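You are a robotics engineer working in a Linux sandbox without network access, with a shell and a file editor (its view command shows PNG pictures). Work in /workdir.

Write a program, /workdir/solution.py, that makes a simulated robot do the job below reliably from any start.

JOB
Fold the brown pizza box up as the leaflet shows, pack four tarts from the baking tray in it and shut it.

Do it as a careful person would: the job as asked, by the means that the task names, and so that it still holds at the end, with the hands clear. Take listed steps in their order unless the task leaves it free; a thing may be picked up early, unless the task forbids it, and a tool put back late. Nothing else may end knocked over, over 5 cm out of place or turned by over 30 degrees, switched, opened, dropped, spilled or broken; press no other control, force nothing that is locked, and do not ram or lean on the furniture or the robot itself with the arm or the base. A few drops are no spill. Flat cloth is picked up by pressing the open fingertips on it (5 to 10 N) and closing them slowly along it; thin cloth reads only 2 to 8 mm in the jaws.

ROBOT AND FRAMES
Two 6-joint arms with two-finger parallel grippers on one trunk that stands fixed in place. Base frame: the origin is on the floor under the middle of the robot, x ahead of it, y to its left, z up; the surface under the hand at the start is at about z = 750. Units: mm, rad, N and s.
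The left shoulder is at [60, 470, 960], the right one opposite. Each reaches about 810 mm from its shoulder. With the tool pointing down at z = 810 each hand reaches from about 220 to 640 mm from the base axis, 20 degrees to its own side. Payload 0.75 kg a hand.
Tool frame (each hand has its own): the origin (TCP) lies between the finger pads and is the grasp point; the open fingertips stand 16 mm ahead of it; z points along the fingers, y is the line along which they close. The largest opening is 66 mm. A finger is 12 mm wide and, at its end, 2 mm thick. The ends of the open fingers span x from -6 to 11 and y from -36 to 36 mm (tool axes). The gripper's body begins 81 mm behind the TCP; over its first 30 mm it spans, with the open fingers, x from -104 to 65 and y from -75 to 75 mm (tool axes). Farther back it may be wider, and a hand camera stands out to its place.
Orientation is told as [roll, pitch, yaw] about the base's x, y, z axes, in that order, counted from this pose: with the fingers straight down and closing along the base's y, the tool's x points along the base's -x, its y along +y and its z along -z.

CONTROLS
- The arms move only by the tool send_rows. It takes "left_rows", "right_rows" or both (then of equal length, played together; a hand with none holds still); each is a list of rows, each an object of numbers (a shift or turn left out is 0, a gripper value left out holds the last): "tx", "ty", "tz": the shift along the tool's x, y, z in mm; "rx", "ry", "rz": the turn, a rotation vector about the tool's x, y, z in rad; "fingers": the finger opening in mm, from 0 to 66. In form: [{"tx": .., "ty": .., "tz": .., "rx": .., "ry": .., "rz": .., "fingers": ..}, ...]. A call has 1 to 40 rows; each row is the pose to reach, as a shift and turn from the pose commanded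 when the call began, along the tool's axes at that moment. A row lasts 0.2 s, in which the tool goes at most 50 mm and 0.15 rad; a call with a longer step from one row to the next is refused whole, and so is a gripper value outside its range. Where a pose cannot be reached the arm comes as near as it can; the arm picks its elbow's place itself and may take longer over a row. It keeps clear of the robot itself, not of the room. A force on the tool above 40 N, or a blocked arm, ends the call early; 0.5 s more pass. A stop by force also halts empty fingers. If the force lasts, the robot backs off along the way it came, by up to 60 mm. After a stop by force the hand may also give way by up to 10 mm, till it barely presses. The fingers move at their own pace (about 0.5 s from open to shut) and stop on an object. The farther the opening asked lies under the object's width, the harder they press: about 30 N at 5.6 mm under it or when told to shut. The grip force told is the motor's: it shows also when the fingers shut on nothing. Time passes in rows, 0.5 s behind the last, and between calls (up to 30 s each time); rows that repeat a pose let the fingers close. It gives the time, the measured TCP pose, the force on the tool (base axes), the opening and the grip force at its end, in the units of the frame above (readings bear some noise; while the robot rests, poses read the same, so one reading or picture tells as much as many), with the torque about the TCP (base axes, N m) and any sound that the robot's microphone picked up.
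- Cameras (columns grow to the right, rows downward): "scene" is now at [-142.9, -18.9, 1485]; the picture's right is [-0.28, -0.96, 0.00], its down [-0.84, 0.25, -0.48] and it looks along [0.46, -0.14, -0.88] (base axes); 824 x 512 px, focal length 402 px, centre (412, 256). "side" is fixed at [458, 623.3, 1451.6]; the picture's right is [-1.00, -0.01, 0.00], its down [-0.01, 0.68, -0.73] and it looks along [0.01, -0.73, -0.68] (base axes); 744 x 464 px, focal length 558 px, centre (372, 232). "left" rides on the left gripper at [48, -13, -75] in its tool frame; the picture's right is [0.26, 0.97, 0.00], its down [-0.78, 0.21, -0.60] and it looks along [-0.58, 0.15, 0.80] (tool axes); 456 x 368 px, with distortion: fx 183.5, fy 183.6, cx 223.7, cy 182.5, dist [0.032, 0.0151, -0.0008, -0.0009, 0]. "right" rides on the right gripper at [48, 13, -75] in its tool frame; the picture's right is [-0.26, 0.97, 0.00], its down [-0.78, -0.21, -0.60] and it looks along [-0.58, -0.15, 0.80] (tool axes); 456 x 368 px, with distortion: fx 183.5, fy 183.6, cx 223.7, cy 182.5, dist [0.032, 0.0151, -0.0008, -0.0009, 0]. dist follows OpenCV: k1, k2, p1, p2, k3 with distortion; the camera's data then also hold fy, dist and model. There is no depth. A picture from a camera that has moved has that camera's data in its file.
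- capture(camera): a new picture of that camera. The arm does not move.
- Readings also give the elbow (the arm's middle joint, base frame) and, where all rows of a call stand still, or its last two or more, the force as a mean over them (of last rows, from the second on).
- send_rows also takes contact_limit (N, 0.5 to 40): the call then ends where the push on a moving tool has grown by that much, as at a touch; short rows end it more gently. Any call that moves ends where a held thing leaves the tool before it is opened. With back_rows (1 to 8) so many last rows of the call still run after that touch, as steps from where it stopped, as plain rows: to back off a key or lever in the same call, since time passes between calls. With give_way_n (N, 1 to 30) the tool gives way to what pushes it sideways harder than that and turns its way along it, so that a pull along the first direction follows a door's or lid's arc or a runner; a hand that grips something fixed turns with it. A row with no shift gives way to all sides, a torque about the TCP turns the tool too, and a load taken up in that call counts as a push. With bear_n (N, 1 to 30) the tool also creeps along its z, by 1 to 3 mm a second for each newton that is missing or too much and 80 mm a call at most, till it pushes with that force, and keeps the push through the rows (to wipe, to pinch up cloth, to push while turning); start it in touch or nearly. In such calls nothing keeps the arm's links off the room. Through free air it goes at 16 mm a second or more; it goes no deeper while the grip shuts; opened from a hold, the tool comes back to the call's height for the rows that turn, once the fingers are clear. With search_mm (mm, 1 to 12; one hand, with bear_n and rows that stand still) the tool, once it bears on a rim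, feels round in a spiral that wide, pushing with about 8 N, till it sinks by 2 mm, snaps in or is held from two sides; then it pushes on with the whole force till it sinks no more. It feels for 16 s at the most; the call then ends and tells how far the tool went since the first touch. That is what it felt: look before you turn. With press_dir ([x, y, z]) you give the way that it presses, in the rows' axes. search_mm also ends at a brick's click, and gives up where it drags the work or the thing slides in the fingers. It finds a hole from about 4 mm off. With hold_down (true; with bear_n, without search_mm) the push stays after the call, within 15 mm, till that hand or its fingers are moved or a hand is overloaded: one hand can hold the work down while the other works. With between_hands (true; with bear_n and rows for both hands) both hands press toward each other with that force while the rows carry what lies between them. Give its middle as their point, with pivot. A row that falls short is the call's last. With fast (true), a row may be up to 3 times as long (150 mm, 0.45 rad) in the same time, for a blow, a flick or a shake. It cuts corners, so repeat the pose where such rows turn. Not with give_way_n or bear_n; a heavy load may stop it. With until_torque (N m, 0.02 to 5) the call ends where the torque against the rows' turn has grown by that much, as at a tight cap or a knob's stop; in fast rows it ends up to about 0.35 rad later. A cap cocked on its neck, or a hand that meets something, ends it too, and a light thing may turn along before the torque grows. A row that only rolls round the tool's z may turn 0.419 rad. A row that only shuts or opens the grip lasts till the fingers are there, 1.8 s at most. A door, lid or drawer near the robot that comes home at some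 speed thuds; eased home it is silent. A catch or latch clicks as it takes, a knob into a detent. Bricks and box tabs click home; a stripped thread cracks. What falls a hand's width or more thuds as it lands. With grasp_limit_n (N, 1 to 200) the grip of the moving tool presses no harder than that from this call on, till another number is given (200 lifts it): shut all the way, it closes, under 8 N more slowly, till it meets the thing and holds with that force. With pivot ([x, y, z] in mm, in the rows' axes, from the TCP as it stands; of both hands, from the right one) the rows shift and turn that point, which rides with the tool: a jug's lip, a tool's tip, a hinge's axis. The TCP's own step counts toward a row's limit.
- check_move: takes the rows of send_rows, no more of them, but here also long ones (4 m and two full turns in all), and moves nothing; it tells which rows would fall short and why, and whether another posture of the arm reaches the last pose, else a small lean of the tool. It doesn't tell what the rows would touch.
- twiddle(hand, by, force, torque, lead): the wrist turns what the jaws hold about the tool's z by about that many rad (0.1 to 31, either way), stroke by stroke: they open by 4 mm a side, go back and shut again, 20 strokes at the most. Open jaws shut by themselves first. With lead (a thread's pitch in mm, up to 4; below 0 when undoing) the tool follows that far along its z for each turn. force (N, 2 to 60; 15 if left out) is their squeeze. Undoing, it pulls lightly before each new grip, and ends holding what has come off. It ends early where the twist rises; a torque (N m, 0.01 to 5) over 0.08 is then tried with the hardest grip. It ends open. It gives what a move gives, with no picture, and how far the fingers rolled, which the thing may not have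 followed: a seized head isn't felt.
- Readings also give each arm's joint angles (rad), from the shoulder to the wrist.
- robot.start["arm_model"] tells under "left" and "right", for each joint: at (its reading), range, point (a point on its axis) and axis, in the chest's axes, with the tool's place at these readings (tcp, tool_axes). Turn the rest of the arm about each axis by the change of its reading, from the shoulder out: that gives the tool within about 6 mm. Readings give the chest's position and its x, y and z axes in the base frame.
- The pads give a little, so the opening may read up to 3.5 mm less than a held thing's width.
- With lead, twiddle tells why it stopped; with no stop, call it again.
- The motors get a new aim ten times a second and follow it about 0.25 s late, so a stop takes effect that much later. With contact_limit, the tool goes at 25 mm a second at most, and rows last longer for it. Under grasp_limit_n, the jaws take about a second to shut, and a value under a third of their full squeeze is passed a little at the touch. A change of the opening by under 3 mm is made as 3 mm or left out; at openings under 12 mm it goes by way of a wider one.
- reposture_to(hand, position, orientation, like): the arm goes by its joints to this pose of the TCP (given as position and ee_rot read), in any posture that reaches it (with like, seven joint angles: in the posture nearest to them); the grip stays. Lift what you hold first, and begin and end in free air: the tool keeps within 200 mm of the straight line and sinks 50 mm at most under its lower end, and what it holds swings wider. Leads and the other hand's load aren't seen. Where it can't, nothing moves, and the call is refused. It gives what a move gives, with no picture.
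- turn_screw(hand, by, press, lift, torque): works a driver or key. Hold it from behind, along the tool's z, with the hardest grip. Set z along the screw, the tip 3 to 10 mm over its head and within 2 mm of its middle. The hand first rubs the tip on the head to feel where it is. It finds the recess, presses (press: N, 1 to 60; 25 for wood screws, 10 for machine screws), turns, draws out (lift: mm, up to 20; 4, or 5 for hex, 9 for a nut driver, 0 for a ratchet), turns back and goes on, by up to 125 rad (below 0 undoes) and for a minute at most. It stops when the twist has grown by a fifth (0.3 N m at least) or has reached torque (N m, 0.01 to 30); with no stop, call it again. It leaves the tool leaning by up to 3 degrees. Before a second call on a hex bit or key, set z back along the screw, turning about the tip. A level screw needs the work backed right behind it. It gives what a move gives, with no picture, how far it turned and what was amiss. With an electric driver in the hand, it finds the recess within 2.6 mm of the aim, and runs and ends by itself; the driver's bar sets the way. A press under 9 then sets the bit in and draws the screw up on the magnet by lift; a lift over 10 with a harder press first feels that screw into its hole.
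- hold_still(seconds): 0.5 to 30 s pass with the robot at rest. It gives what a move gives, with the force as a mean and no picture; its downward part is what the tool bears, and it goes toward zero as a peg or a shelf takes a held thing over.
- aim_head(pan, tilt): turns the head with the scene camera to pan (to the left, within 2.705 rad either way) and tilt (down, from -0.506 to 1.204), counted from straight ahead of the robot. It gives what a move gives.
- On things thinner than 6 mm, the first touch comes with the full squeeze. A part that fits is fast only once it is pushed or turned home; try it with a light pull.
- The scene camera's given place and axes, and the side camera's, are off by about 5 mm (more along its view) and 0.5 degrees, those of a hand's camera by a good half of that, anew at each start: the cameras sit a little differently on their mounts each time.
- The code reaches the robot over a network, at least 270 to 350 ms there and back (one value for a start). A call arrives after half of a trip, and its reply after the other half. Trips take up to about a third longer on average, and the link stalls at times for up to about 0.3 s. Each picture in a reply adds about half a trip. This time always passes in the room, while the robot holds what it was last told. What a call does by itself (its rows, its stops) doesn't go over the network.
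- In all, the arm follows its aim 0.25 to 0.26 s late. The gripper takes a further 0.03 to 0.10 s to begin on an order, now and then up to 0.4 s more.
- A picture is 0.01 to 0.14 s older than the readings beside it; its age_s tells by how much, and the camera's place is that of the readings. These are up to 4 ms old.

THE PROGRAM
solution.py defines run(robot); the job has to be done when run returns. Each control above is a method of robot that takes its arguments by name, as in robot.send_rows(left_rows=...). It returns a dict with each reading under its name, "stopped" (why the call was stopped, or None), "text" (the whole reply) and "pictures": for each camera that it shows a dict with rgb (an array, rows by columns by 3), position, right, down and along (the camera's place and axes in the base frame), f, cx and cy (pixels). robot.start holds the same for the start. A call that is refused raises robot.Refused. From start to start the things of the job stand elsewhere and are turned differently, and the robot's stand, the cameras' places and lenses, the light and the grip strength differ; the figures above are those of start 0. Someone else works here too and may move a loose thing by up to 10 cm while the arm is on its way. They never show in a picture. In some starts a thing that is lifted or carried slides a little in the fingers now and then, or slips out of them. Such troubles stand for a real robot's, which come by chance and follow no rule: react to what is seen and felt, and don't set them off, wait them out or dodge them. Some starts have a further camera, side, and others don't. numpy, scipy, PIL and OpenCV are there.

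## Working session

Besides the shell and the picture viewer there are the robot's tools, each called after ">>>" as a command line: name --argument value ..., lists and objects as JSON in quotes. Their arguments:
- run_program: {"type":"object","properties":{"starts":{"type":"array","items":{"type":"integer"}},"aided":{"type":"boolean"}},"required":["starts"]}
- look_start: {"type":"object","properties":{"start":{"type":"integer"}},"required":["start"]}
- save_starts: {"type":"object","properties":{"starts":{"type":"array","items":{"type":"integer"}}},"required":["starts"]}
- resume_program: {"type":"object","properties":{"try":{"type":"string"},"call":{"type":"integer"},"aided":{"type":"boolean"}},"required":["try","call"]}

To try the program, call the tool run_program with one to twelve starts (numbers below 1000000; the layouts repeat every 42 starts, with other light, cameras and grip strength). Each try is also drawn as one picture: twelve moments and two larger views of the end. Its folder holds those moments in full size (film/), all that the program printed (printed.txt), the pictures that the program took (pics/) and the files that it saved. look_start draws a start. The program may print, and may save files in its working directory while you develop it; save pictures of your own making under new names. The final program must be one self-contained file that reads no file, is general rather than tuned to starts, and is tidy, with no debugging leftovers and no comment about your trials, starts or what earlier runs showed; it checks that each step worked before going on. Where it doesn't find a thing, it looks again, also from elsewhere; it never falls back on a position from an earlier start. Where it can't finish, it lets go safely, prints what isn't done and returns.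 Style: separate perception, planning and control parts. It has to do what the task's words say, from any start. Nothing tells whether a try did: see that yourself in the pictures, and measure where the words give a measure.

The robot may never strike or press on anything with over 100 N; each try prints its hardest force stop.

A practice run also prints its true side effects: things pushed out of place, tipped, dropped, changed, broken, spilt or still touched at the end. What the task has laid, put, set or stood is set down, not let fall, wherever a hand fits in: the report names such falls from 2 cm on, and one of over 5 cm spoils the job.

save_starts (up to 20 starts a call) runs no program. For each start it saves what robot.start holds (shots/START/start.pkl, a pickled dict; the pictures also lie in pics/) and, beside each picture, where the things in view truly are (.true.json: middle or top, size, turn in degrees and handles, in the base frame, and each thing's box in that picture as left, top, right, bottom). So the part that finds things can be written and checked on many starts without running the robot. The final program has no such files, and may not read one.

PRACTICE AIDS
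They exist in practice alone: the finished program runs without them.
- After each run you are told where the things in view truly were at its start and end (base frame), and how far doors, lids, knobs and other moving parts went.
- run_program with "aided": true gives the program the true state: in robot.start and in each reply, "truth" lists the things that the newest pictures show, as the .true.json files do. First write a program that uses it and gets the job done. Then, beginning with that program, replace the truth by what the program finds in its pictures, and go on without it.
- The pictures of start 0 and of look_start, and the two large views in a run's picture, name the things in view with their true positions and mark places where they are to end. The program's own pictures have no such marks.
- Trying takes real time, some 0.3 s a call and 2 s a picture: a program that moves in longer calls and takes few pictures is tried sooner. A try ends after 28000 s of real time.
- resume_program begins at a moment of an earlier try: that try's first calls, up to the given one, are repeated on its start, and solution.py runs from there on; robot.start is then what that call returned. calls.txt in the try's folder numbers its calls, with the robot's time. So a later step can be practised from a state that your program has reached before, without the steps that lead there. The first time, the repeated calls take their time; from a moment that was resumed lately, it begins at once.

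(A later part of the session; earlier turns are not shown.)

```bash
cd /workdir && cat src/d_plan.py src/e_arm.py
```

```text
# ==========================================================================
# Planning
# ==========================================================================

# A tip frame, the opening, the downward force and how far along the tool's y that force acts.
Step = namedtuple('Step', 'tip fingers press lever', defaults=(None, 0.0, 0.0))
PRESS = 14.0
OVERVIEW = shift(-20, -120, 140) @ turn(z=90) @ DOWN


def placed(frame, steps):
    return [step._replace(tip=frame @ step.tip) for step in steps]


def crease_frame(name):
    """A panel's crease in the flat blank's coordinates, with y toward the panel."""
    panel = PANELS[name]
    return shift(*panel.crease) @ turn(z=math.degrees(math.atan2(panel.axis[1], panel.axis[0])))


def face_grip(name, angle, depth=16.0):
    """The tip frame that holds a wall by its faces from above when the wall stands at this angle."""
    return crease_frame(name) @ shift(z=CARD / 2) @ turn(x=angle - 90) @ shift(z=WALL - depth) @ DOWN


# What is folded by pinching: its hinges, crease and length, whether the hand is turned about,
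# the least angle to rest at and the angle to bend it to.
Flap = namedtuple('Flap', 'hinges crease length flipped least goal')
FLAPS = {
    'near side': Flap(['near side'], crease_frame('near side'), WALL, False, 78, 148),
    'far side': Flap(['far side'], crease_frame('far side'), WALL, True, 78, 148),
    'inner wall': Flap(['top', 'inner'], shift(0, 143), 48.5, False, 92, 176),
    'front wall': Flap(['front'], crease_frame('front'), 54.5, False, 47, 100),
    'lid flap': Flap(['flap'], crease_frame('flap'), 38.0, True, 95, 176),
    'near wing': Flap(['near wing'], shift(0, -240) @ crease_frame('near wing'), 39.0, False, 90, 170),
    'far wing': Flap(['far wing'], shift(0, -240) @ crease_frame('far wing'), 39.0, True, 90, 170),
}

# The hand's yaw in the box frame on each ear before it is folded, which leaves the wrist room to twist it.
EARS = {'far back ear': 90, 'near back ear': -90, 'near front ear': 90, 'far front ear': -90}


def ear_grip(name, folds, radius=30.0, depth=15.0):
    """The tip frame that holds an ear by its faces from above."""
    side = PANELS[name].parent
    x, y = PANELS[side].crease[0], PANELS[name].crease[1]
    upright = shift(x, y + math.copysign(radius, y), WALL - depth) @ turn(z=EARS[name]) @ DOWN
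    return panel_frames(folds)[name] @ inv(panel_frames({side: 90})[name]) @ upright


class Pinch:
    """Steps for folding a flap whose parent panel lies on the table: the inner fingertip presses on
    the parent, inset from the crease, while the outer one works the flap.  The crease frame lies
    on the table with y toward the flap."""
    GAP, SQUEEZE = 6.0, 7.0

    def __init__(self, crease, length, flipped, angle):
        self.crease, self.length, self.angle = crease, length, angle
        self.reach = length * cos(min(angle, 90)) + CARD / 2 * sin(angle)
        self.inset = min(length + 6, OPEN - self.reach - self.GAP)
        self.flip = turn(z=180 * flipped)
        self.sign = -1 if flipped else 1
        self.last, self.reached, self.way_back = (0, OPEN), angle, []

    def step(self, roll, width, press=PRESS, rise=0.0, squeeze=0.0):
        tilt = width * sin(roll) + CARD
        anchor = shift(0, -self.inset, CARD - min(tilt, 0) + 2 * sin(max(roll, 0)) + rise)
        tip = self.crease @ anchor @ turn(x=roll) @ shift(0, width / 2) @ DOWN @ self.flip
        return Step(tip, max(width - squeeze, 0), press, -self.sign * width / 2 * np.clip(tilt, -1, 1))

    def above(self, height):
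        return self.step(0, OPEN, 0, height).tip

    def near(self, roll):
        return [self.step(roll, OPEN, 0, rise) for rise in (40, 18, 9, 7)]

    def land(self, roll):
        return [self.step(roll, OPEN, 0, rise) for rise in (4, 2, 0.5)] + [self.step(roll, OPEN, press) for press in (5, 10, PRESS)]

    def nip(self):
        return self.reach + self.inset - self.SQUEEZE

    def anchor(self, tip, width):
        """Takes over where the fingers, at this tip frame and opening, have nipped the flap's edge."""
        inner = apply(inv(self.crease) @ tip, (0, -self.sign * width / 2, 0))[1]
        self.inset = max(width - self.reach + 0.095 * self.length * sin(self.angle), 4)
        self.crease = self.crease @ shift(y=inner + self.inset)

    def fold(self, roll, goal):
        """The nipped edge sticks on the outer finger while the hand rolls about the inner tip.  Once the
        flap is steep enough to slide on the finger, the outer tip sweeps it round the crease."""
        depth, sweeps = self.length * sin(self.angle), goal > 115

        def stuck(now):
            rise = min(depth + self.inset * sin(now), self.length)
            width = math.sqrt(self.length ** 2 - rise ** 2) + self.inset * cos(now) - 0.095 * depth
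            return width, now + math.degrees(math.asin(rise / self.length))

        end = next((now for now in np.arange(roll + 2, 46) if stuck(now)[1] > (now + 55 if sweeps else goal)), 46)
        rolls = np.linspace(roll + 2, end, int((end - roll) / 6) + 1 if sweeps else 8)
        steps = [self.step(now, stuck(now)[0], squeeze=self.SQUEEZE * (self.angle < 40)) for now in rolls]
        self.last, self.reached = (end, stuck(end)[0]), stuck(end)[1]
        if end == 46 or not sweeps:
            return steps
        radius = min(0.6 * self.length, 0.62 * self.inset)

        def on_arc(at):
            x, z = self.inset + radius * cos(at) + CARD / 2 * sin(at), radius * sin(at) - CARD * cos(at)
            return math.degrees(math.atan2(z, x)), math.hypot(x, z)

        path = list(np.linspace(self.last, on_arc(115), 7)[1:]) + [on_arc(at) for at in np.linspace(115, goal, 6)[1:]]
        self.last, self.reached, self.way_back = on_arc(100), goal, [on_arc(at) for at in np.linspace(goal, 100, 5)[1:]]
        return steps + [self.step(*place) for place in path]

    def release(self):
        roll, width = self.last
        steps = [self.step(*place, PRESS / 2) for place in self.way_back]
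        steps += [self.step(roll, width, 0, rise)._replace(fingers=None) for rise in (2, 8, 15)]
        for share in np.linspace(0, 1, 5)[1:]:
            steps.append(self.step(roll * (1 - 0.4 * share), width + (OPEN - width) * share, 0, 16 + 8 * share))
        return steps + [self.step(0.45 * roll, OPEN, 0, 45), self.step(0.3 * roll, OPEN, 0, 70)]


class RollOver:
    """Steps for rolling the inner wall over the ears.  The fingers nip it between its free edge and
    the top of the front wall, turn it by rolling, then come upright and squeeze both walls together."""
    DEPTH, LEAN = 8.0, 52.0

    def __init__(self, folds):
        self.start = np.array([folds[name] for name in ('front', 'top', 'inner')])
        self.first = max(self.slope(self.start) - 3, -72)

    @staticmethod
    def ends(angles):
        frames = panel_frames(dict(zip(('front', 'top', 'inner'), angles)))
        return apply(frames['inner'], (0, 191.5, CARD / 2)), apply(frames['top'], [(0, 139.5, 0), (0, 146.4, 0)])

    def slope(self, angles):
        edge, corners = self.ends(angles)
        return math.degrees(math.atan2(corners[0, 2] - edge[2], corners[0, 1] - edge[1]))

    def step(self, angles, roll, fingers=0.0, back=0.0, rise=0.0):
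        hand = turn(x=roll)
        edge, corners = (apply(inv(hand), points) for points in self.ends(angles))
        low = min(edge[2], corners[0, 2]) - self.DEPTH
        inner = edge[1] + 0.095 * (edge[2] - low)
        outer = (corners[:, 1] - 0.095 * (corners[:, 2] - low)).max()
        lowest = apply(hand, (0, inner, low))[2]
        low += max(CARD + 2.5 - lowest, 0) / cos(roll)
        return Step(shift(z=rise) @ hand @ shift(0, (inner + outer) / 2, low + back) @ DOWN, fingers)

    def approach(self):
        return [self.step(self.start, self.first, OPEN, back) for back in (45, 20, 5, 0, 0)]

    def turn_over(self):
        self.middle = np.array([86.0, 55, 98])
        path = [self.start + (self.middle - self.start) * share for share in np.linspace(0, 1, 21)[1:]]
        return [self.step(angles, self.slope(angles) - 3, None, rise=min(2 * number + 2, 5)) for number, angles in enumerate(path)]

    def upright(self):
        late, roll = np.array([89, 60, 100]), self.slope(self.middle) - 3
        return [self.step(self.middle + (late - self.middle) * share, roll * (1 - share), None, rise=5 * (1 - share))
                for share in np.linspace(0, 1, 10)[1:]]

    def squeeze(self):
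        return [self.step(np.array([90, angle, 100 - (angle - 60) / 3]), 0, None) for angle in (68, 76, 84, 90, 90)]


def rest_after(angle):
    """Where a crease comes to rest after it was held at this angle."""
    return 0.64 * angle - 6.5


# ==========================================================================
# Control: one arm
# ==========================================================================

class Failure(Exception):
    """A step that could not be done."""


class Arm:
    """Moves the fingertips to true poses, with the joints' lag and give allowed for."""
    STIFFNESS = np.array([80.0, 270, 230, 55, 80, 10])
    ROW_SHIFT, ROW_TURN = 42.0, 7.5

    def __init__(self, robot, name):
        self.robot, self.name, self.reply = robot, name, robot.start
        self.chain = Chain(robot.start['arm_model'][name], np.array(robot.start['chest position']))
        stated = inv(self.read_pose()) @ View(robot.start['pictures'][name]).frame
        self.stated_mount = stated
        self.calibration = Calibration(self.chain, stated)
        self.way = np.zeros(6)
        self.aim = self.joints()
        self.trim = np.zeros(6)
        self.sent = None

    def reading(self, key):
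        return self.reply[f'{self.name}_{key}']

    def read_pose(self):
        rotation = Rotation.from_euler('xyz', self.reading('ee_rot')).as_matrix()
        return pose(rotation @ DOWN[:3, :3], self.reading('position'))

    def joints(self):
        return self.chain.solve(self.read_pose(), np.array(self.reading('joint angles'))[Chain.USED])[0]

    def tip(self, joints=None):
        return self.calibration.tool(self.joints() if joints is None else joints) @ TIP

    def picture(self):
        view = View(self.robot.capture(camera=self.name)['pictures'][self.name])
        if self.calibration.mount is self.stated_mount and self.reading('width') > OPEN - 1:
            mount = find_mount(view, self.stated_mount)
            self.calibration.mount = self.stated_mount if mount is None else mount
        view.mask_fingers(self.calibration.mount, self.reading('width'))
        return view

    def solve(self, tip, near):
        return self.calibration.joints(tip @ inv(TIP), near)

    def posture(self, tip):
        """The elbow-up joints for a tip frame, with the wrist's roll nearest to its middle; None if out of reach."""
        away = tip[:2, 3] - self.chain.shoulder[:2]
        bearing = math.atan2(away[1], away[0])
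        roll = (bearing - math.radians(heading(tip @ DOWN)) + math.pi) % (2 * math.pi) - math.pi
        joints, miss = self.solve(tip, np.array([bearing, 0.5, 1.5, 0, 1.2, roll]))
        low, high = self.chain.limits.T
        return joints if miss < 0.5 and joints[2] > 0.4 and (joints > low + 0.05).all() and (
            joints < high - 0.05).all() else None

    def lag(self, joints, give):
        """How far the command must lead the joints for their weight and for their friction, which grows with the load."""
        tool = self.chain.frame(joints)
        lever = np.linalg.norm((tool[:3, 3] - 150 * tool[:3, 2] - self.chain.shoulder)[:2])
        sag = np.array([0, 0.041 * lever, 5.5, 0.5, 1, 0])
        friction = np.array([3, 3.5, 2.5, 4.5, 4, 5]) + np.array([0, 0.48, 0.5, 0, 0, 0]) * np.abs(sag - 1000 * give)
        return (self.way * friction - sag) / 1000

    def tip_jacobian(self, joints, lever=0.0):
        tool, jacobian = self.chain.forward(joints)
        return jacobian[:3] + np.cross(jacobian[3:].T, tool[:3, :3] @ (TIP[:3, 3] + (0, lever, 0))).T

    def give(self, joints, force, lever=0.0):
        """How far the joints give when the fingertips push with this force."""
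        return self.tip_jacobian(joints, lever).T @ force / 1000 / self.STIFFNESS

    def command(self, joints, step):
        """The pose to send so that the joints come to these angles and the tips press as asked."""
        self.way = np.clip(self.way + (joints - self.aim) / 0.002, -1, 1)
        self.aim = joints
        give = self.give(joints, np.array([0, 0, -step.press]), step.lever)
        return self.chain.frame(joints + self.trim + self.lag(joints, give) + give)

    def settle(self):
        """In free air, gives the arm an absolute command, from which rows can be counted."""
        target = self.command(self.joints(), Step(None))
        angles = Rotation.from_matrix((target @ DOWN)[:3, :3]).as_euler('xyz')
        self.reply = self.robot.reposture_to(hand=self.name, position=target[:3, 3].tolist(),
                                             orientation=angles.tolist())
        self.sent, self.in_step = target, True

    def true_up(self):
        """In free air, adds to the next commands what the joints fell short by."""
        short = np.clip(self.aim - self.joints(), -0.015, 0.015)
        self.way = np.clip(self.way + short / 0.002 * (self.way * short > 0), -1, 1)
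        self.trim = self.trim + short

    def correct_push(self, force, slack):
        """In contact, adds to the next commands what the push lacks of this force; False if that is within slack."""
        lacking = force + np.array(self.reading('force'))
        if np.linalg.norm(lacking) < slack:
            return False
        self.trim = self.trim + self.give(self.aim, 0.8 * lacking)
        return True

    def load(self):
        """The upward force on the fingertips, and where it acts along the tool's y."""
        axes, force = self.tip()[:3, :3], np.array(self.reading('force'))
        torque = np.array(self.reading('ft_torque')) * 1000 - np.cross(axes @ TIP[:3, 3], force)
        return force[2], -torque @ axes[:, 0] / max(force[2], 3)

    def follow(self, steps, **options):
        """Runs the steps; where the grip merely lost what it pinched, it goes on with the rest."""
        rows = []
        for step in steps:
            joints, miss = self.solve(step.tip, self.aim)
            if miss > 2:
                raise Failure(f'a pose is out of the {self.name} arm\'s reach')
            target = self.command(joints, step)
            rows += [(target, step.fingers)]
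        while rows:
            rows = self.send(rows, options)

    def send(self, rows, options):
        """Sends the first rows in one call and returns those that are still to do."""
        spread, last = [], self.sent
        for target, fingers in rows:
            change = untwist(inv(last) @ target)
            count = math.ceil(max(np.linalg.norm(change[:3]) / 48, np.linalg.norm(change[3:]) / 8.4, 1e-6))
            spread += [(blend(last, target, (i + 1) / count), fingers) for i in range(count)]
            last = target
        now = spread[:40]
        message = []
        for target, fingers in now:
            change = untwist(inv(self.sent) @ target)
            row = dict(zip(('tx', 'ty', 'tz', 'rx', 'ry', 'rz'), [*change[:3], *np.radians(change[3:])]))
            message.append({**row, **({} if fingers is None else {'fingers': fingers})})
        message = [{key: float(value) for key, value in row.items()} for row in message]
        if 'bear_n' in options:
            way = unit(self.tip_jacobian(self.aim) @ self.give(self.aim, np.array([0, 0, -1.0])))
            options = {**options, 'press_dir': (way @ self.sent[:3, :3]).tolist(), 'bear_n': -options['bear_n'] * way[2]}
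            self.in_step = False
        self.reply = self.robot.send_rows(**{self.name + '_rows': message}, **options)
        reason = self.reply['stopped']
        if not reason:
            self.sent = now[-1][0]
            return spread[40:]
        print('   STOP', reason[:90], self.reading('force'))
        self.sent, self.in_step = self.read_pose(), False
        if 'left the tool' not in reason:
            self.aim = self.joints()
            raise Failure(f'the {self.name} arm was {reason}')
        return spread[min(int(reason.split('row')[1].split()[0]), len(spread) - 1):]

    def route(self, tip, fingers=None):
        """Steps along the straight line to a tip frame, turning the way that the wrist allows."""
        goal = self.posture(tip)
        if goal is None:
            raise Failure(f'a pose is out of the {self.name} arm\'s reach')
        begin, start = self.aim, self.tip(self.aim)
        turns = [self.tip(begin + share * (goal - begin)) for share in np.linspace(0, 1, 9)]
        angle = sum(np.linalg.norm(untwist(inv(a) @ b)[3:]) for a, b in zip(turns, turns[1:]))
        count = math.ceil(max(np.linalg.norm(tip[:3, 3] - start[:3, 3]) / self.ROW_SHIFT, angle / self.ROW_TURN, 1))
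        steps = []
        for share in np.arange(1, count + 1) / count:
            frame = self.tip(begin + share * (goal - begin))
            frame[:3, 3] = start[:3, 3] + share * (tip[:3, 3] - start[:3, 3])
            steps.append(Step(frame, fingers))
        return steps + steps[-1:]

    def travel(self, tip, fingers=None):
        self.trim = np.zeros(6)
        if self.sent is None or not self.in_step:
            self.settle()
        self.follow(self.route(tip, fingers))

    def grip(self, widths, **options):
        rows = [(self.sent, width) for width in widths]
        while rows:
            rows = self.send(rows, options)

    def wait(self, seconds):
        self.reply = self.robot.hold_still(seconds=seconds)
```

```bash
cd /workdir && cat src/f_job.py dev/harness.py dev/x2.py dev/build.py
```

```text
# ==========================================================================
# Control: the job
# ==========================================================================

BEAR, NIP = 16.0, 13.0


class Job:
    HOVER = 70.0

    def __init__(self, robot):
        self.robot = robot
        self.right, self.left = Arm(robot, 'right'), Arm(robot, 'left')
        self.box = None
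        self.shape = Shape()

    @property
    def folds(self):
        return self.shape.folds

    # ---- keeping track of the box ----

    def find_box(self):
        view = View(self.robot.start['pictures']['scene'])
        self.box, score = search_box(view, view.frame, shift(420, -240, TABLE), self.folds, 200, 49)
        if score < 0.45:
            raise Failure('the box was not found')

    def match(self, arm, view, box, guesses, spread, spread_turn):
        """The best fit of the box to a hand's picture, starting from this frame; None if it is poor."""
        calibration = arm.calibration
        if spread:
            calibration.expect_box(box, spread, spread_turn)
        seen_at, doubt = calibration.predict(arm.joints())
        fits = [fit_box(view, seen_at, inv(calibration.mount), doubt, self.shape.guessing(guess))
                for guess in guesses]
        fit = max(filter(None, fits), key=lambda f: (f.matched - 4 * f.missed) / (f.matched + f.missed + 20), default=None)
        return fit if fit and fit.matched >= max(25, 1.3 * fit.missed) else None

    def look(self, guesses=({},), spread=8.0, spread_turn=3.0, arm=None):
        """Measures the box from where the hand is, trying each guess of the changed folds."""
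        arm = arm or self.right
        for attempt in range(2):
            view = arm.picture()
            camera = arm.calibration.tool(arm.joints()) @ arm.calibration.mount
            fit = self.match(arm, view, self.box, guesses, spread, spread_turn)
            if fit is None:
                found, _ = search_box(view, camera, self.level_box(), {**self.folds, **guesses[-1]}, 126, 35)
                fit = self.match(arm, view, found, guesses, 10, 4)
            if fit:
                break
            if attempt:
                raise Failure('the box is not where it was expected')
            arm.travel(self.level_box() @ shift(z=50) @ OVERVIEW, OPEN)
        arm.calibration.update(arm.joints(), fit)
        self.box = arm.calibration.tool(arm.joints()) @ arm.calibration.mount @ fit.seen_at
        self.shape = fit.shape
        return fit

    def level_box(self):
        return shift(*self.box[:3, 3]) @ turn(z=heading(self.box))

    def hover(self, place, guesses=({},), **spreads):
        """Goes to a tip frame given in the box frame and looks, again if the box has moved."""
        for _ in range(3):
            self.right.travel(self.box @ place, OPEN)
            fit = self.look(guesses, **spreads)
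            guesses, spreads = ({},), {}
            off = untwist(inv(self.box @ place) @ self.right.tip())
            if np.linalg.norm(off[:3]) < 40 and np.linalg.norm(off[3:]) < 12:
                break
        return fit

    def overview(self, guesses=({},)):
        self.hover(OVERVIEW, guesses, spread=15, spread_turn=5)

    def survey(self):
        """Views of the blank at rest from several sides, which calibrate the arm."""
        views = [shift(0, -130, 140) @ turn(z=90), shift(-130, -150, 110) @ turn(x=30),
                 shift(-30, -40, 140) @ turn(z=-70) @ turn(x=30), shift(-70, -60, 90) @ turn(z=90) @ turn(x=35)]
        spread = 20
        for place in views:
            if self.right.posture(self.box @ place @ DOWN) is not None:
                self.right.travel(self.box @ place @ DOWN, OPEN)
                self.look(spread=spread)
                spread = 0

    # ---- moving the box ----

    def drag(self, way):
        """Slides the flat blank with both fingertips pressed on its floor."""
        grip = shift(-30, -20, CARD) @ turn(z=90) @ DOWN
        self.hover(shift(z=self.HOVER) @ grip)
        start = self.level_box()
        steps = [Step(start @ shift(z=rise) @ grip) for rise in (40, 15, 5)]
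        count = int(np.linalg.norm(way) / 12) + 1
        for share in [0, 0] + list(np.arange(1, count + 1) / count) + [1, 1]:
            steps.append(Step(shift(*way * share) @ start @ grip, OPEN, 9.0))
        steps += [Step(shift(*way, rise) @ start @ grip) for rise in (5, 30, 70, 110, 110)]
        self.right.follow(steps)
        self.box = shift(*way * 0.85) @ start
        self.overview()

    def carry(self, goal):
        """Slides and turns the box by its raised near side."""
        self.hover(shift(z=self.HOVER) @ face_grip('near side', 85))
        start = self.level_box()
        grip = face_grip('near side', 85)
        self.right.follow([Step(start @ shift(z=rise) @ grip, OPEN) for rise in (40, 15, 0, 0)] +
                          [Step(start @ grip, 0.0)], grasp_limit_n=200)
        if not 0.0 < self.right.reading('width') < 8:
            print('   grip?', self.right.reading('width'))
        angle = heading(inv(start) @ goal)
        count = int(max(np.linalg.norm((goal - start)[:2, 3]) / 15, abs(angle) / 4)) + 1
        for share in np.arange(1, count + 1) / count:
            self.box = shift(*(goal - start)[:2, 3] * share) @ start @ turn(z=angle * share)
            steps = [] if share * count < 1.5 else steps
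            steps.append(Step(self.box @ grip))
        steps += [Step(self.box @ grip), Step(self.box @ grip, 30.0)]
        self.right.follow(steps + [Step(self.box @ shift(z=rise) @ grip, OPEN) for rise in (5, 30, 70, 70)])
        self.overview([{'near side': self.folds['near side']}])

    # ---- folding ----

    def bear(self, plan, roll):
        """Settles the press straight down and, on a flat flap, rolls till both fingertips bear; returns the roll."""
        arm, rising, level = self.right, False, plan.angle >= 10
        push = (self.box @ plan.crease)[:3, :3] @ (0, -1.5, -BEAR)
        for _ in range(12):
            force, lever = arm.load()
            inward = -plan.sign * lever / (OPEN / 2)
            if force > 6 and not level:
                level = inward > -0.3 and (rising or inward < 0.6)
                rising = inward <= -0.3
                roll += 0 if level else 0.6 if rising else -1.2
            if not arm.correct_push(push, 3.5) and level:
                break
            arm.follow(placed(self.box, [plan.step(roll, OPEN)]))
        return roll

    def pinch(self, plan, goal):
        """One stroke that folds a flap farther."""
        arm, roll = self.right, -3.0 if plan.angle < 10 else -0.5
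        arm.follow(placed(self.box, plan.near(roll)))
        arm.true_up()
        arm.follow(placed(self.box, plan.land(roll)), grasp_limit_n=NIP)
        roll = self.bear(plan, roll); self.tips(plan, 'bear %.1f' % roll)
        if plan.angle < 40:
            arm.grip([OPEN - 4, plan.nip()])
            self.tips(plan, 'nip %.1f' % roll)
            plan.anchor(inv(self.box) @ arm.tip(), arm.reading('width'))
        arm.follow(placed(self.box, plan.fold(roll, goal)), bear_n=BEAR)
        self.tips(plan, 'swept %.0f' % plan.reached); self.peek()
        if plan.reached >= goal:
            arm.wait(6)
        arm.follow(placed(self.box, plan.release()))

    def angle(self, flap):
        return max(sum(self.folds.get(name, 0.0) for name in flap.hinges), 0.0)

    def crease(self, name):
        """Folds a flap that lies on the table till it rests at its least angle or more."""
        flap, guesses = FLAPS[name], ({},)
        count, corner = len(flap.hinges), 6.0 * (name == 'front wall')

        def plan():
            return Pinch(flap.crease, flap.length, flap.flipped, self.angle(flap) + corner)

        for _ in range(9):
            if self.angle(flap) >= flap.least:
                return
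            self.hover(plan().above(self.HOVER + 3 * corner), guesses)
            stroke, before = plan(), self.angle(flap) / count
            self.pinch(stroke, flap.goal)
            guesses = [dict.fromkeys(flap.hinges, rest)
                       for rest in np.linspace(before, rest_after(stroke.reached / count) + 4, 4)]
            if corner:
                guesses = [{**guess, 'top': self.folds['top'] - 4, 'inner': self.folds['inner'] - 4} for guess in guesses]
            if stroke.angle > 4:
                self.overview(guesses)
                guesses = ({},)
            if corner and stroke.reached >= flap.goal and self.angle(flap) > 36:
                return
        raise Failure(f'the {name} does not stay up')

    def twist_ear(self, name, goal):
        """Takes an ear by its faces, twists it past its place, and lets go where it comes to rest."""
        def grip(angle, rise=0.0):
            return shift(z=rise) @ self.box @ ear_grip(name, {**self.folds, name: angle})

        arm, start, rest = self.right, self.folds.get(name, 0.0), rest_after(goal)
        arm.travel(grip(start, 45), 44.0)
        arm.follow([Step(grip(start, rise)) for rise in (20, 5, 0, 0)] + [Step(grip(start), 0.0)], grasp_limit_n=20)
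        self.tell('gripped'); self.peek()
        arm.follow([Step(grip(angle)) for angle in np.linspace(start, goal, 20)[1:]])
        self.tell('twisted'); self.peek()
        arm.wait(4)
        arm.follow([Step(grip(angle)) for angle in np.linspace(goal, rest, 8)[1:]] + [Step(grip(rest), 24.0)] * 2
                   + [Step(grip(rest, rise), OPEN if rise > 20 else None) for rise in (10, 30, 55)])
        self.peek()
        self.overview([{name: angle} for angle in np.linspace(start, rest + 5, 4)])

    def roll_over(self):
        arm = self.right
        self.hover(shift(0, 110, 125) @ DOWN)
        plan = RollOver(self.folds)
        arm.travel(self.box @ shift(z=30) @ plan.approach()[0].tip, OPEN)
        arm.follow(placed(self.box, plan.approach()))
        arm.true_up()
        arm.follow(placed(self.box, plan.approach()[-1:] * 2))
        self.tell('open'); self.peek('front top inner ffe nfe')
        arm.grip([0.0, 0.0], grasp_limit_n=6)
        self.tell('nip'); self.peek('front top inner ffe nfe')
        steps = plan.turn_over()
        for part in (steps[:5], steps[5:9], steps[9:12], steps[12:16], steps[16:], plan.upright()[:4], plan.upright()[4:], plan.squeeze()):
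            arm.follow(placed(self.box, part))
            self.tell('roll %.0f' % math.degrees(math.asin(-part[-1].tip[1, 2] * -1))); self.peek('front top inner ffe nfe')
        arm.grip([0, 0], grasp_limit_n=30)
        self.tell('squeezed'); self.peek('front top inner ffe nfe')
        tip = plan.squeeze()[-1].tip
        arm.follow(placed(self.box, [Step(tip, 40.0)] * 2 + [Step(shift(z=rise) @ tip, OPEN) for rise in (20, 50, 90)]))
        self.peek('front top inner ffe nfe')
        self.overview([{'front': 90, 'top': 90, 'inner': 90}, {'front': 50, 'top': 45, 'inner': 60}])
import pickle, base64, time, builtins, traceback
_out = open('out.txt', 'w') if not globals().get('DRY') else None
def print(*a):
    builtins.print(*a, file=_out, flush=True)
NAMES = {'right side': 'near side', 'left side': 'far side', 'right front ear': 'near front ear', 'left front ear': 'far front ear',
         'right back ear': 'near back ear', 'left back ear': 'far back ear', 'front wall': 'front', 'wall top': 'top', 'inner wall': 'inner',
         'back wall': 'back', 'lid': 'lid', 'lid flap': 'flap', 'right lid wing': 'near wing', 'left lid wing': 'far wing'}
def f1(v): return '[' + ' '.join('%.1f' % x for x in np.ravel(v)) + ']'
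def short(n): return ''.join(w[0] for w in n.split()) if ' ' in n else n
class Spy:
    def __init__(s, robot, n):
        s.robot, s.n, s.start, s.truth, s.log, s.Refused = robot, n, robot.start, robot.start.get('truth', []), [], robot.Refused
    def __getattr__(s, name):
        f = getattr(s.robot, name)
        def call(**k):
            r = f(**k); s.n += 1
            if r.get('truth') and r.get('pictures'): s.truth = r['truth']
            s.last = r
            for line in r['text'].split('\n'):
                if 'sound' in line or 'click' in line or 'thud' in line: print('   HEARD', s.n, line)
            return r
        return call
    def true_folds(s):
        return {NAMES.get(t['name'][16:], t['name']): t['now'] for t in s.truth if 'now' in t}
    def true_box(s):
        b = [t for t in s.truth if t['name'] == 'brown pizza box']
        return shift(b[0]['centre'][0], b[0]['centre'][1], 750) @ turn(z=b[0]['yaw'] - 180) if b else None
LOOKS, MOVES = [], []
class Dev(Job):
    def look(s, *a, **k):
        arm = k.get('arm') or s.right
        before = dict(box=s.box, folds=dict(s.folds), shape=dict(s.shape.__dict__), cal=pickle.dumps(arm.calibration.__dict__ | {'chain': None}), a=a, k={x: y for x, y in k.items() if x != 'arm'}, joints=arm.joints(), arm=arm.name)
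        t = time.time()
        try:
            fit = Job.look(s, *a, **k)
        finally:
            LOOKS.append(dict(before, n=s.robot.n, pic=s.robot.last['pictures'].get(arm.name), truth=s.robot.true_folds(), tbox=s.robot.true_box(), after=(s.box, dict(s.folds))))
        tf = s.robot.true_folds(); tb = s.robot.true_box()
        names = [n for n in PANELS if abs(s.folds.get(n, 0) - tf.get(n, s.folds.get(n, 0))) > 4.5 or abs(s.folds.get(n, 0) - before['folds'].get(n, 0)) > 2.5]
        print(s.robot.n, 'look %d/%d' % (fit.matched, fit.missed), 'box', f1([*s.box[:3, 3], heading(s.box)]), 'T' + f1([*tb[:2, 3], heading(tb)]) if tb is not None else '',
              ' '.join('%s=%.0f(%s)' % (short(n), s.folds.get(n, 0), '%.0f' % tf[n] if n in tf else '?') for n in names))
        if CHEAT:
            for n in tf:
                if abs(tf[n] - s.folds.get(n, 0)) > 6: s.shape = s.shape.guessing({n: tf[n]}, 3.0)
        return fit
    def peek(s, tag='', cam='right'):
        s.robot.capture(camera=cam); tb = s.robot.true_box()
        print(s.robot.n, 'peek', tag, f1([*tb[:2, 3], heading(tb)]) if tb is not None else '', ' '.join('%s=%.0f' % (short(n), v) for n, v in sorted(s.robot.true_folds().items()) if abs(v - s.folds.get(n, 0)) > 3.5 or short(n) in tag.split()))
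    def tell(s, tag, frame=None, arm=None):
        arm = arm or s.right; frame = s.box if frame is None else frame
        T = inv(frame) @ arm.tip(); A = inv(frame) @ arm.tip(arm.aim)
        print(s.robot.n, tag, 't%.0f' % arm.reply['time'], 'tip', f1(T[:3, 3]), 'err', f1((T - A)[:3, 3]), 'rot', f1(untwist(T @ inv(A))[3:]), 'F', f1(frame[:3, :3].T @ arm.reading('force')), 'w', arm.reading('width'), 'g', arm.reading('grasp_force'))
    def tips(s, p, tag):
        R = s.right; C = s.box @ p.crease; T = inv(C) @ R.tip(); w = R.reading('width')
        a, b = apply(T, [(0, -p.sign * w / 2, 0), (0, p.sign * w / 2, 0)])
        print(s.robot.n, tag, 'inner', f1(a[1:]), '/%.0f' % p.inset, 'outer', f1(b[1:]), 'w', w, 'g', R.reading('grasp_force'), 'F', f1(C[:3, :3].T @ R.reading('force')))
    def save(s, name):
        arms = {a.name: {k: v for k, v in a.__dict__.items() if k not in ('robot', 'chain', 'calibration', 'reply')} | {'reply': {k: v for k, v in a.reply.items() if k not in ('pictures', 'truth', 'arm_model', 'text')}, 'chain': a.chain.__dict__,
                'calibration': {k: v for k, v in a.calibration.__dict__.items() if k != 'chain'}} for a in (s.right, s.left)}
        pickle.dump(dict(n=s.robot.n, arms=arms, job={k: v for k, v in s.__dict__.items() if k not in ('robot', 'right', 'left', 'shape')}, shape=s.shape.__dict__), open(f'state_{name}.pkl', 'wb'))
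        print('saved', name, s.robot.n)
CHEAT = True
_send = Arm.send
def send(s, rows, options):
    out = _send(s, rows, options)
    MOVES.append(dict(n=s.robot.n, arm=s.name, sent=s.sent, joints=s.joints(), aim=s.aim, way=s.way, ok=s.in_step, left=len(out), force=s.reading('force'), torque=s.reading('ft_torque')))
    return out
Arm.send = send
def run(robot):
    if STATE:
        st = pickle.loads(base64.b64decode(STATE)); spy = Spy(robot, st['n'])
        job = Dev.__new__(Dev); job.__dict__.update(st['job']); job.robot = spy
        job.shape = Shape(**st['shape']) if 'shape' in st else Shape().guessing(job.__dict__.pop('folds'), 3.0)
        for name, d in st['arms'].items():
            a = Arm.__new__(Arm); a.__dict__.update(d); a.robot = spy
            a.chain = Chain.__new__(Chain); a.chain.__dict__.update(d['chain'])
            a.calibration = Calibration.__new__(Calibration); a.calibration.__dict__.update(d['calibration'], chain=a.chain)
            setattr(job, name, a)
    else:
        job = Dev(Spy(robot, 0))
    t = time.time()
    try:
        exp(job)
    except Failure as e:
        print('FAILURE', e); builtins.print('FAILURE', e)
    except Exception as e:
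        print(traceback.format_exc()); builtins.print('CRASH', e)
    finally:
        job.save('end'); pickle.dump(dict(looks=LOOKS, moves=MOVES), open('log.pkl', 'wb')); print('real %.0f s' % (time.time() - t))
def exp(j):
    j.shape = j.shape.guessing({'front': 60, 'top': 12, 'inner': 44, 'near side': 82, 'far side': 82, 'near front ear': 89, 'far front ear': 89}, 2)
    j.box = shift(405, -471, 750) @ turn(z=8)
    j.overview(); j.save('raised')
    j.roll_over(); j.save('front')
"""build.py [exp.py [run checkpoint]]: joins src into solution.py, with an experiment and a saved state if given."""
import sys, glob, base64, pickle, py_compile, time
parts = sorted(glob.glob('/workdir/src/*.py'))
text = ''.join(open(p).read() for p in parts)
if len(sys.argv) > 1:
    state = 'None'
    if len(sys.argv) > 2:
        d = glob.glob(f'/workdir/runs/{sys.argv[2]}*')[0]
        blob = open(f'{d}/state_{sys.argv[3]}.pkl', 'rb').read()
        state = repr(base64.b64encode(blob)); print('resume', d.split('/')[-1], 'call', pickle.loads(blob)['n'])
    text += f'\nSTATE = {state}\n' + open('/workdir/dev/harness.py').read() + open(sys.argv[1]).read()
open('/workdir/solution.py', 'w').write(text)
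py_compile.compile('/workdir/solution.py', doraise=True); print(time.strftime('%H:%M'))
```

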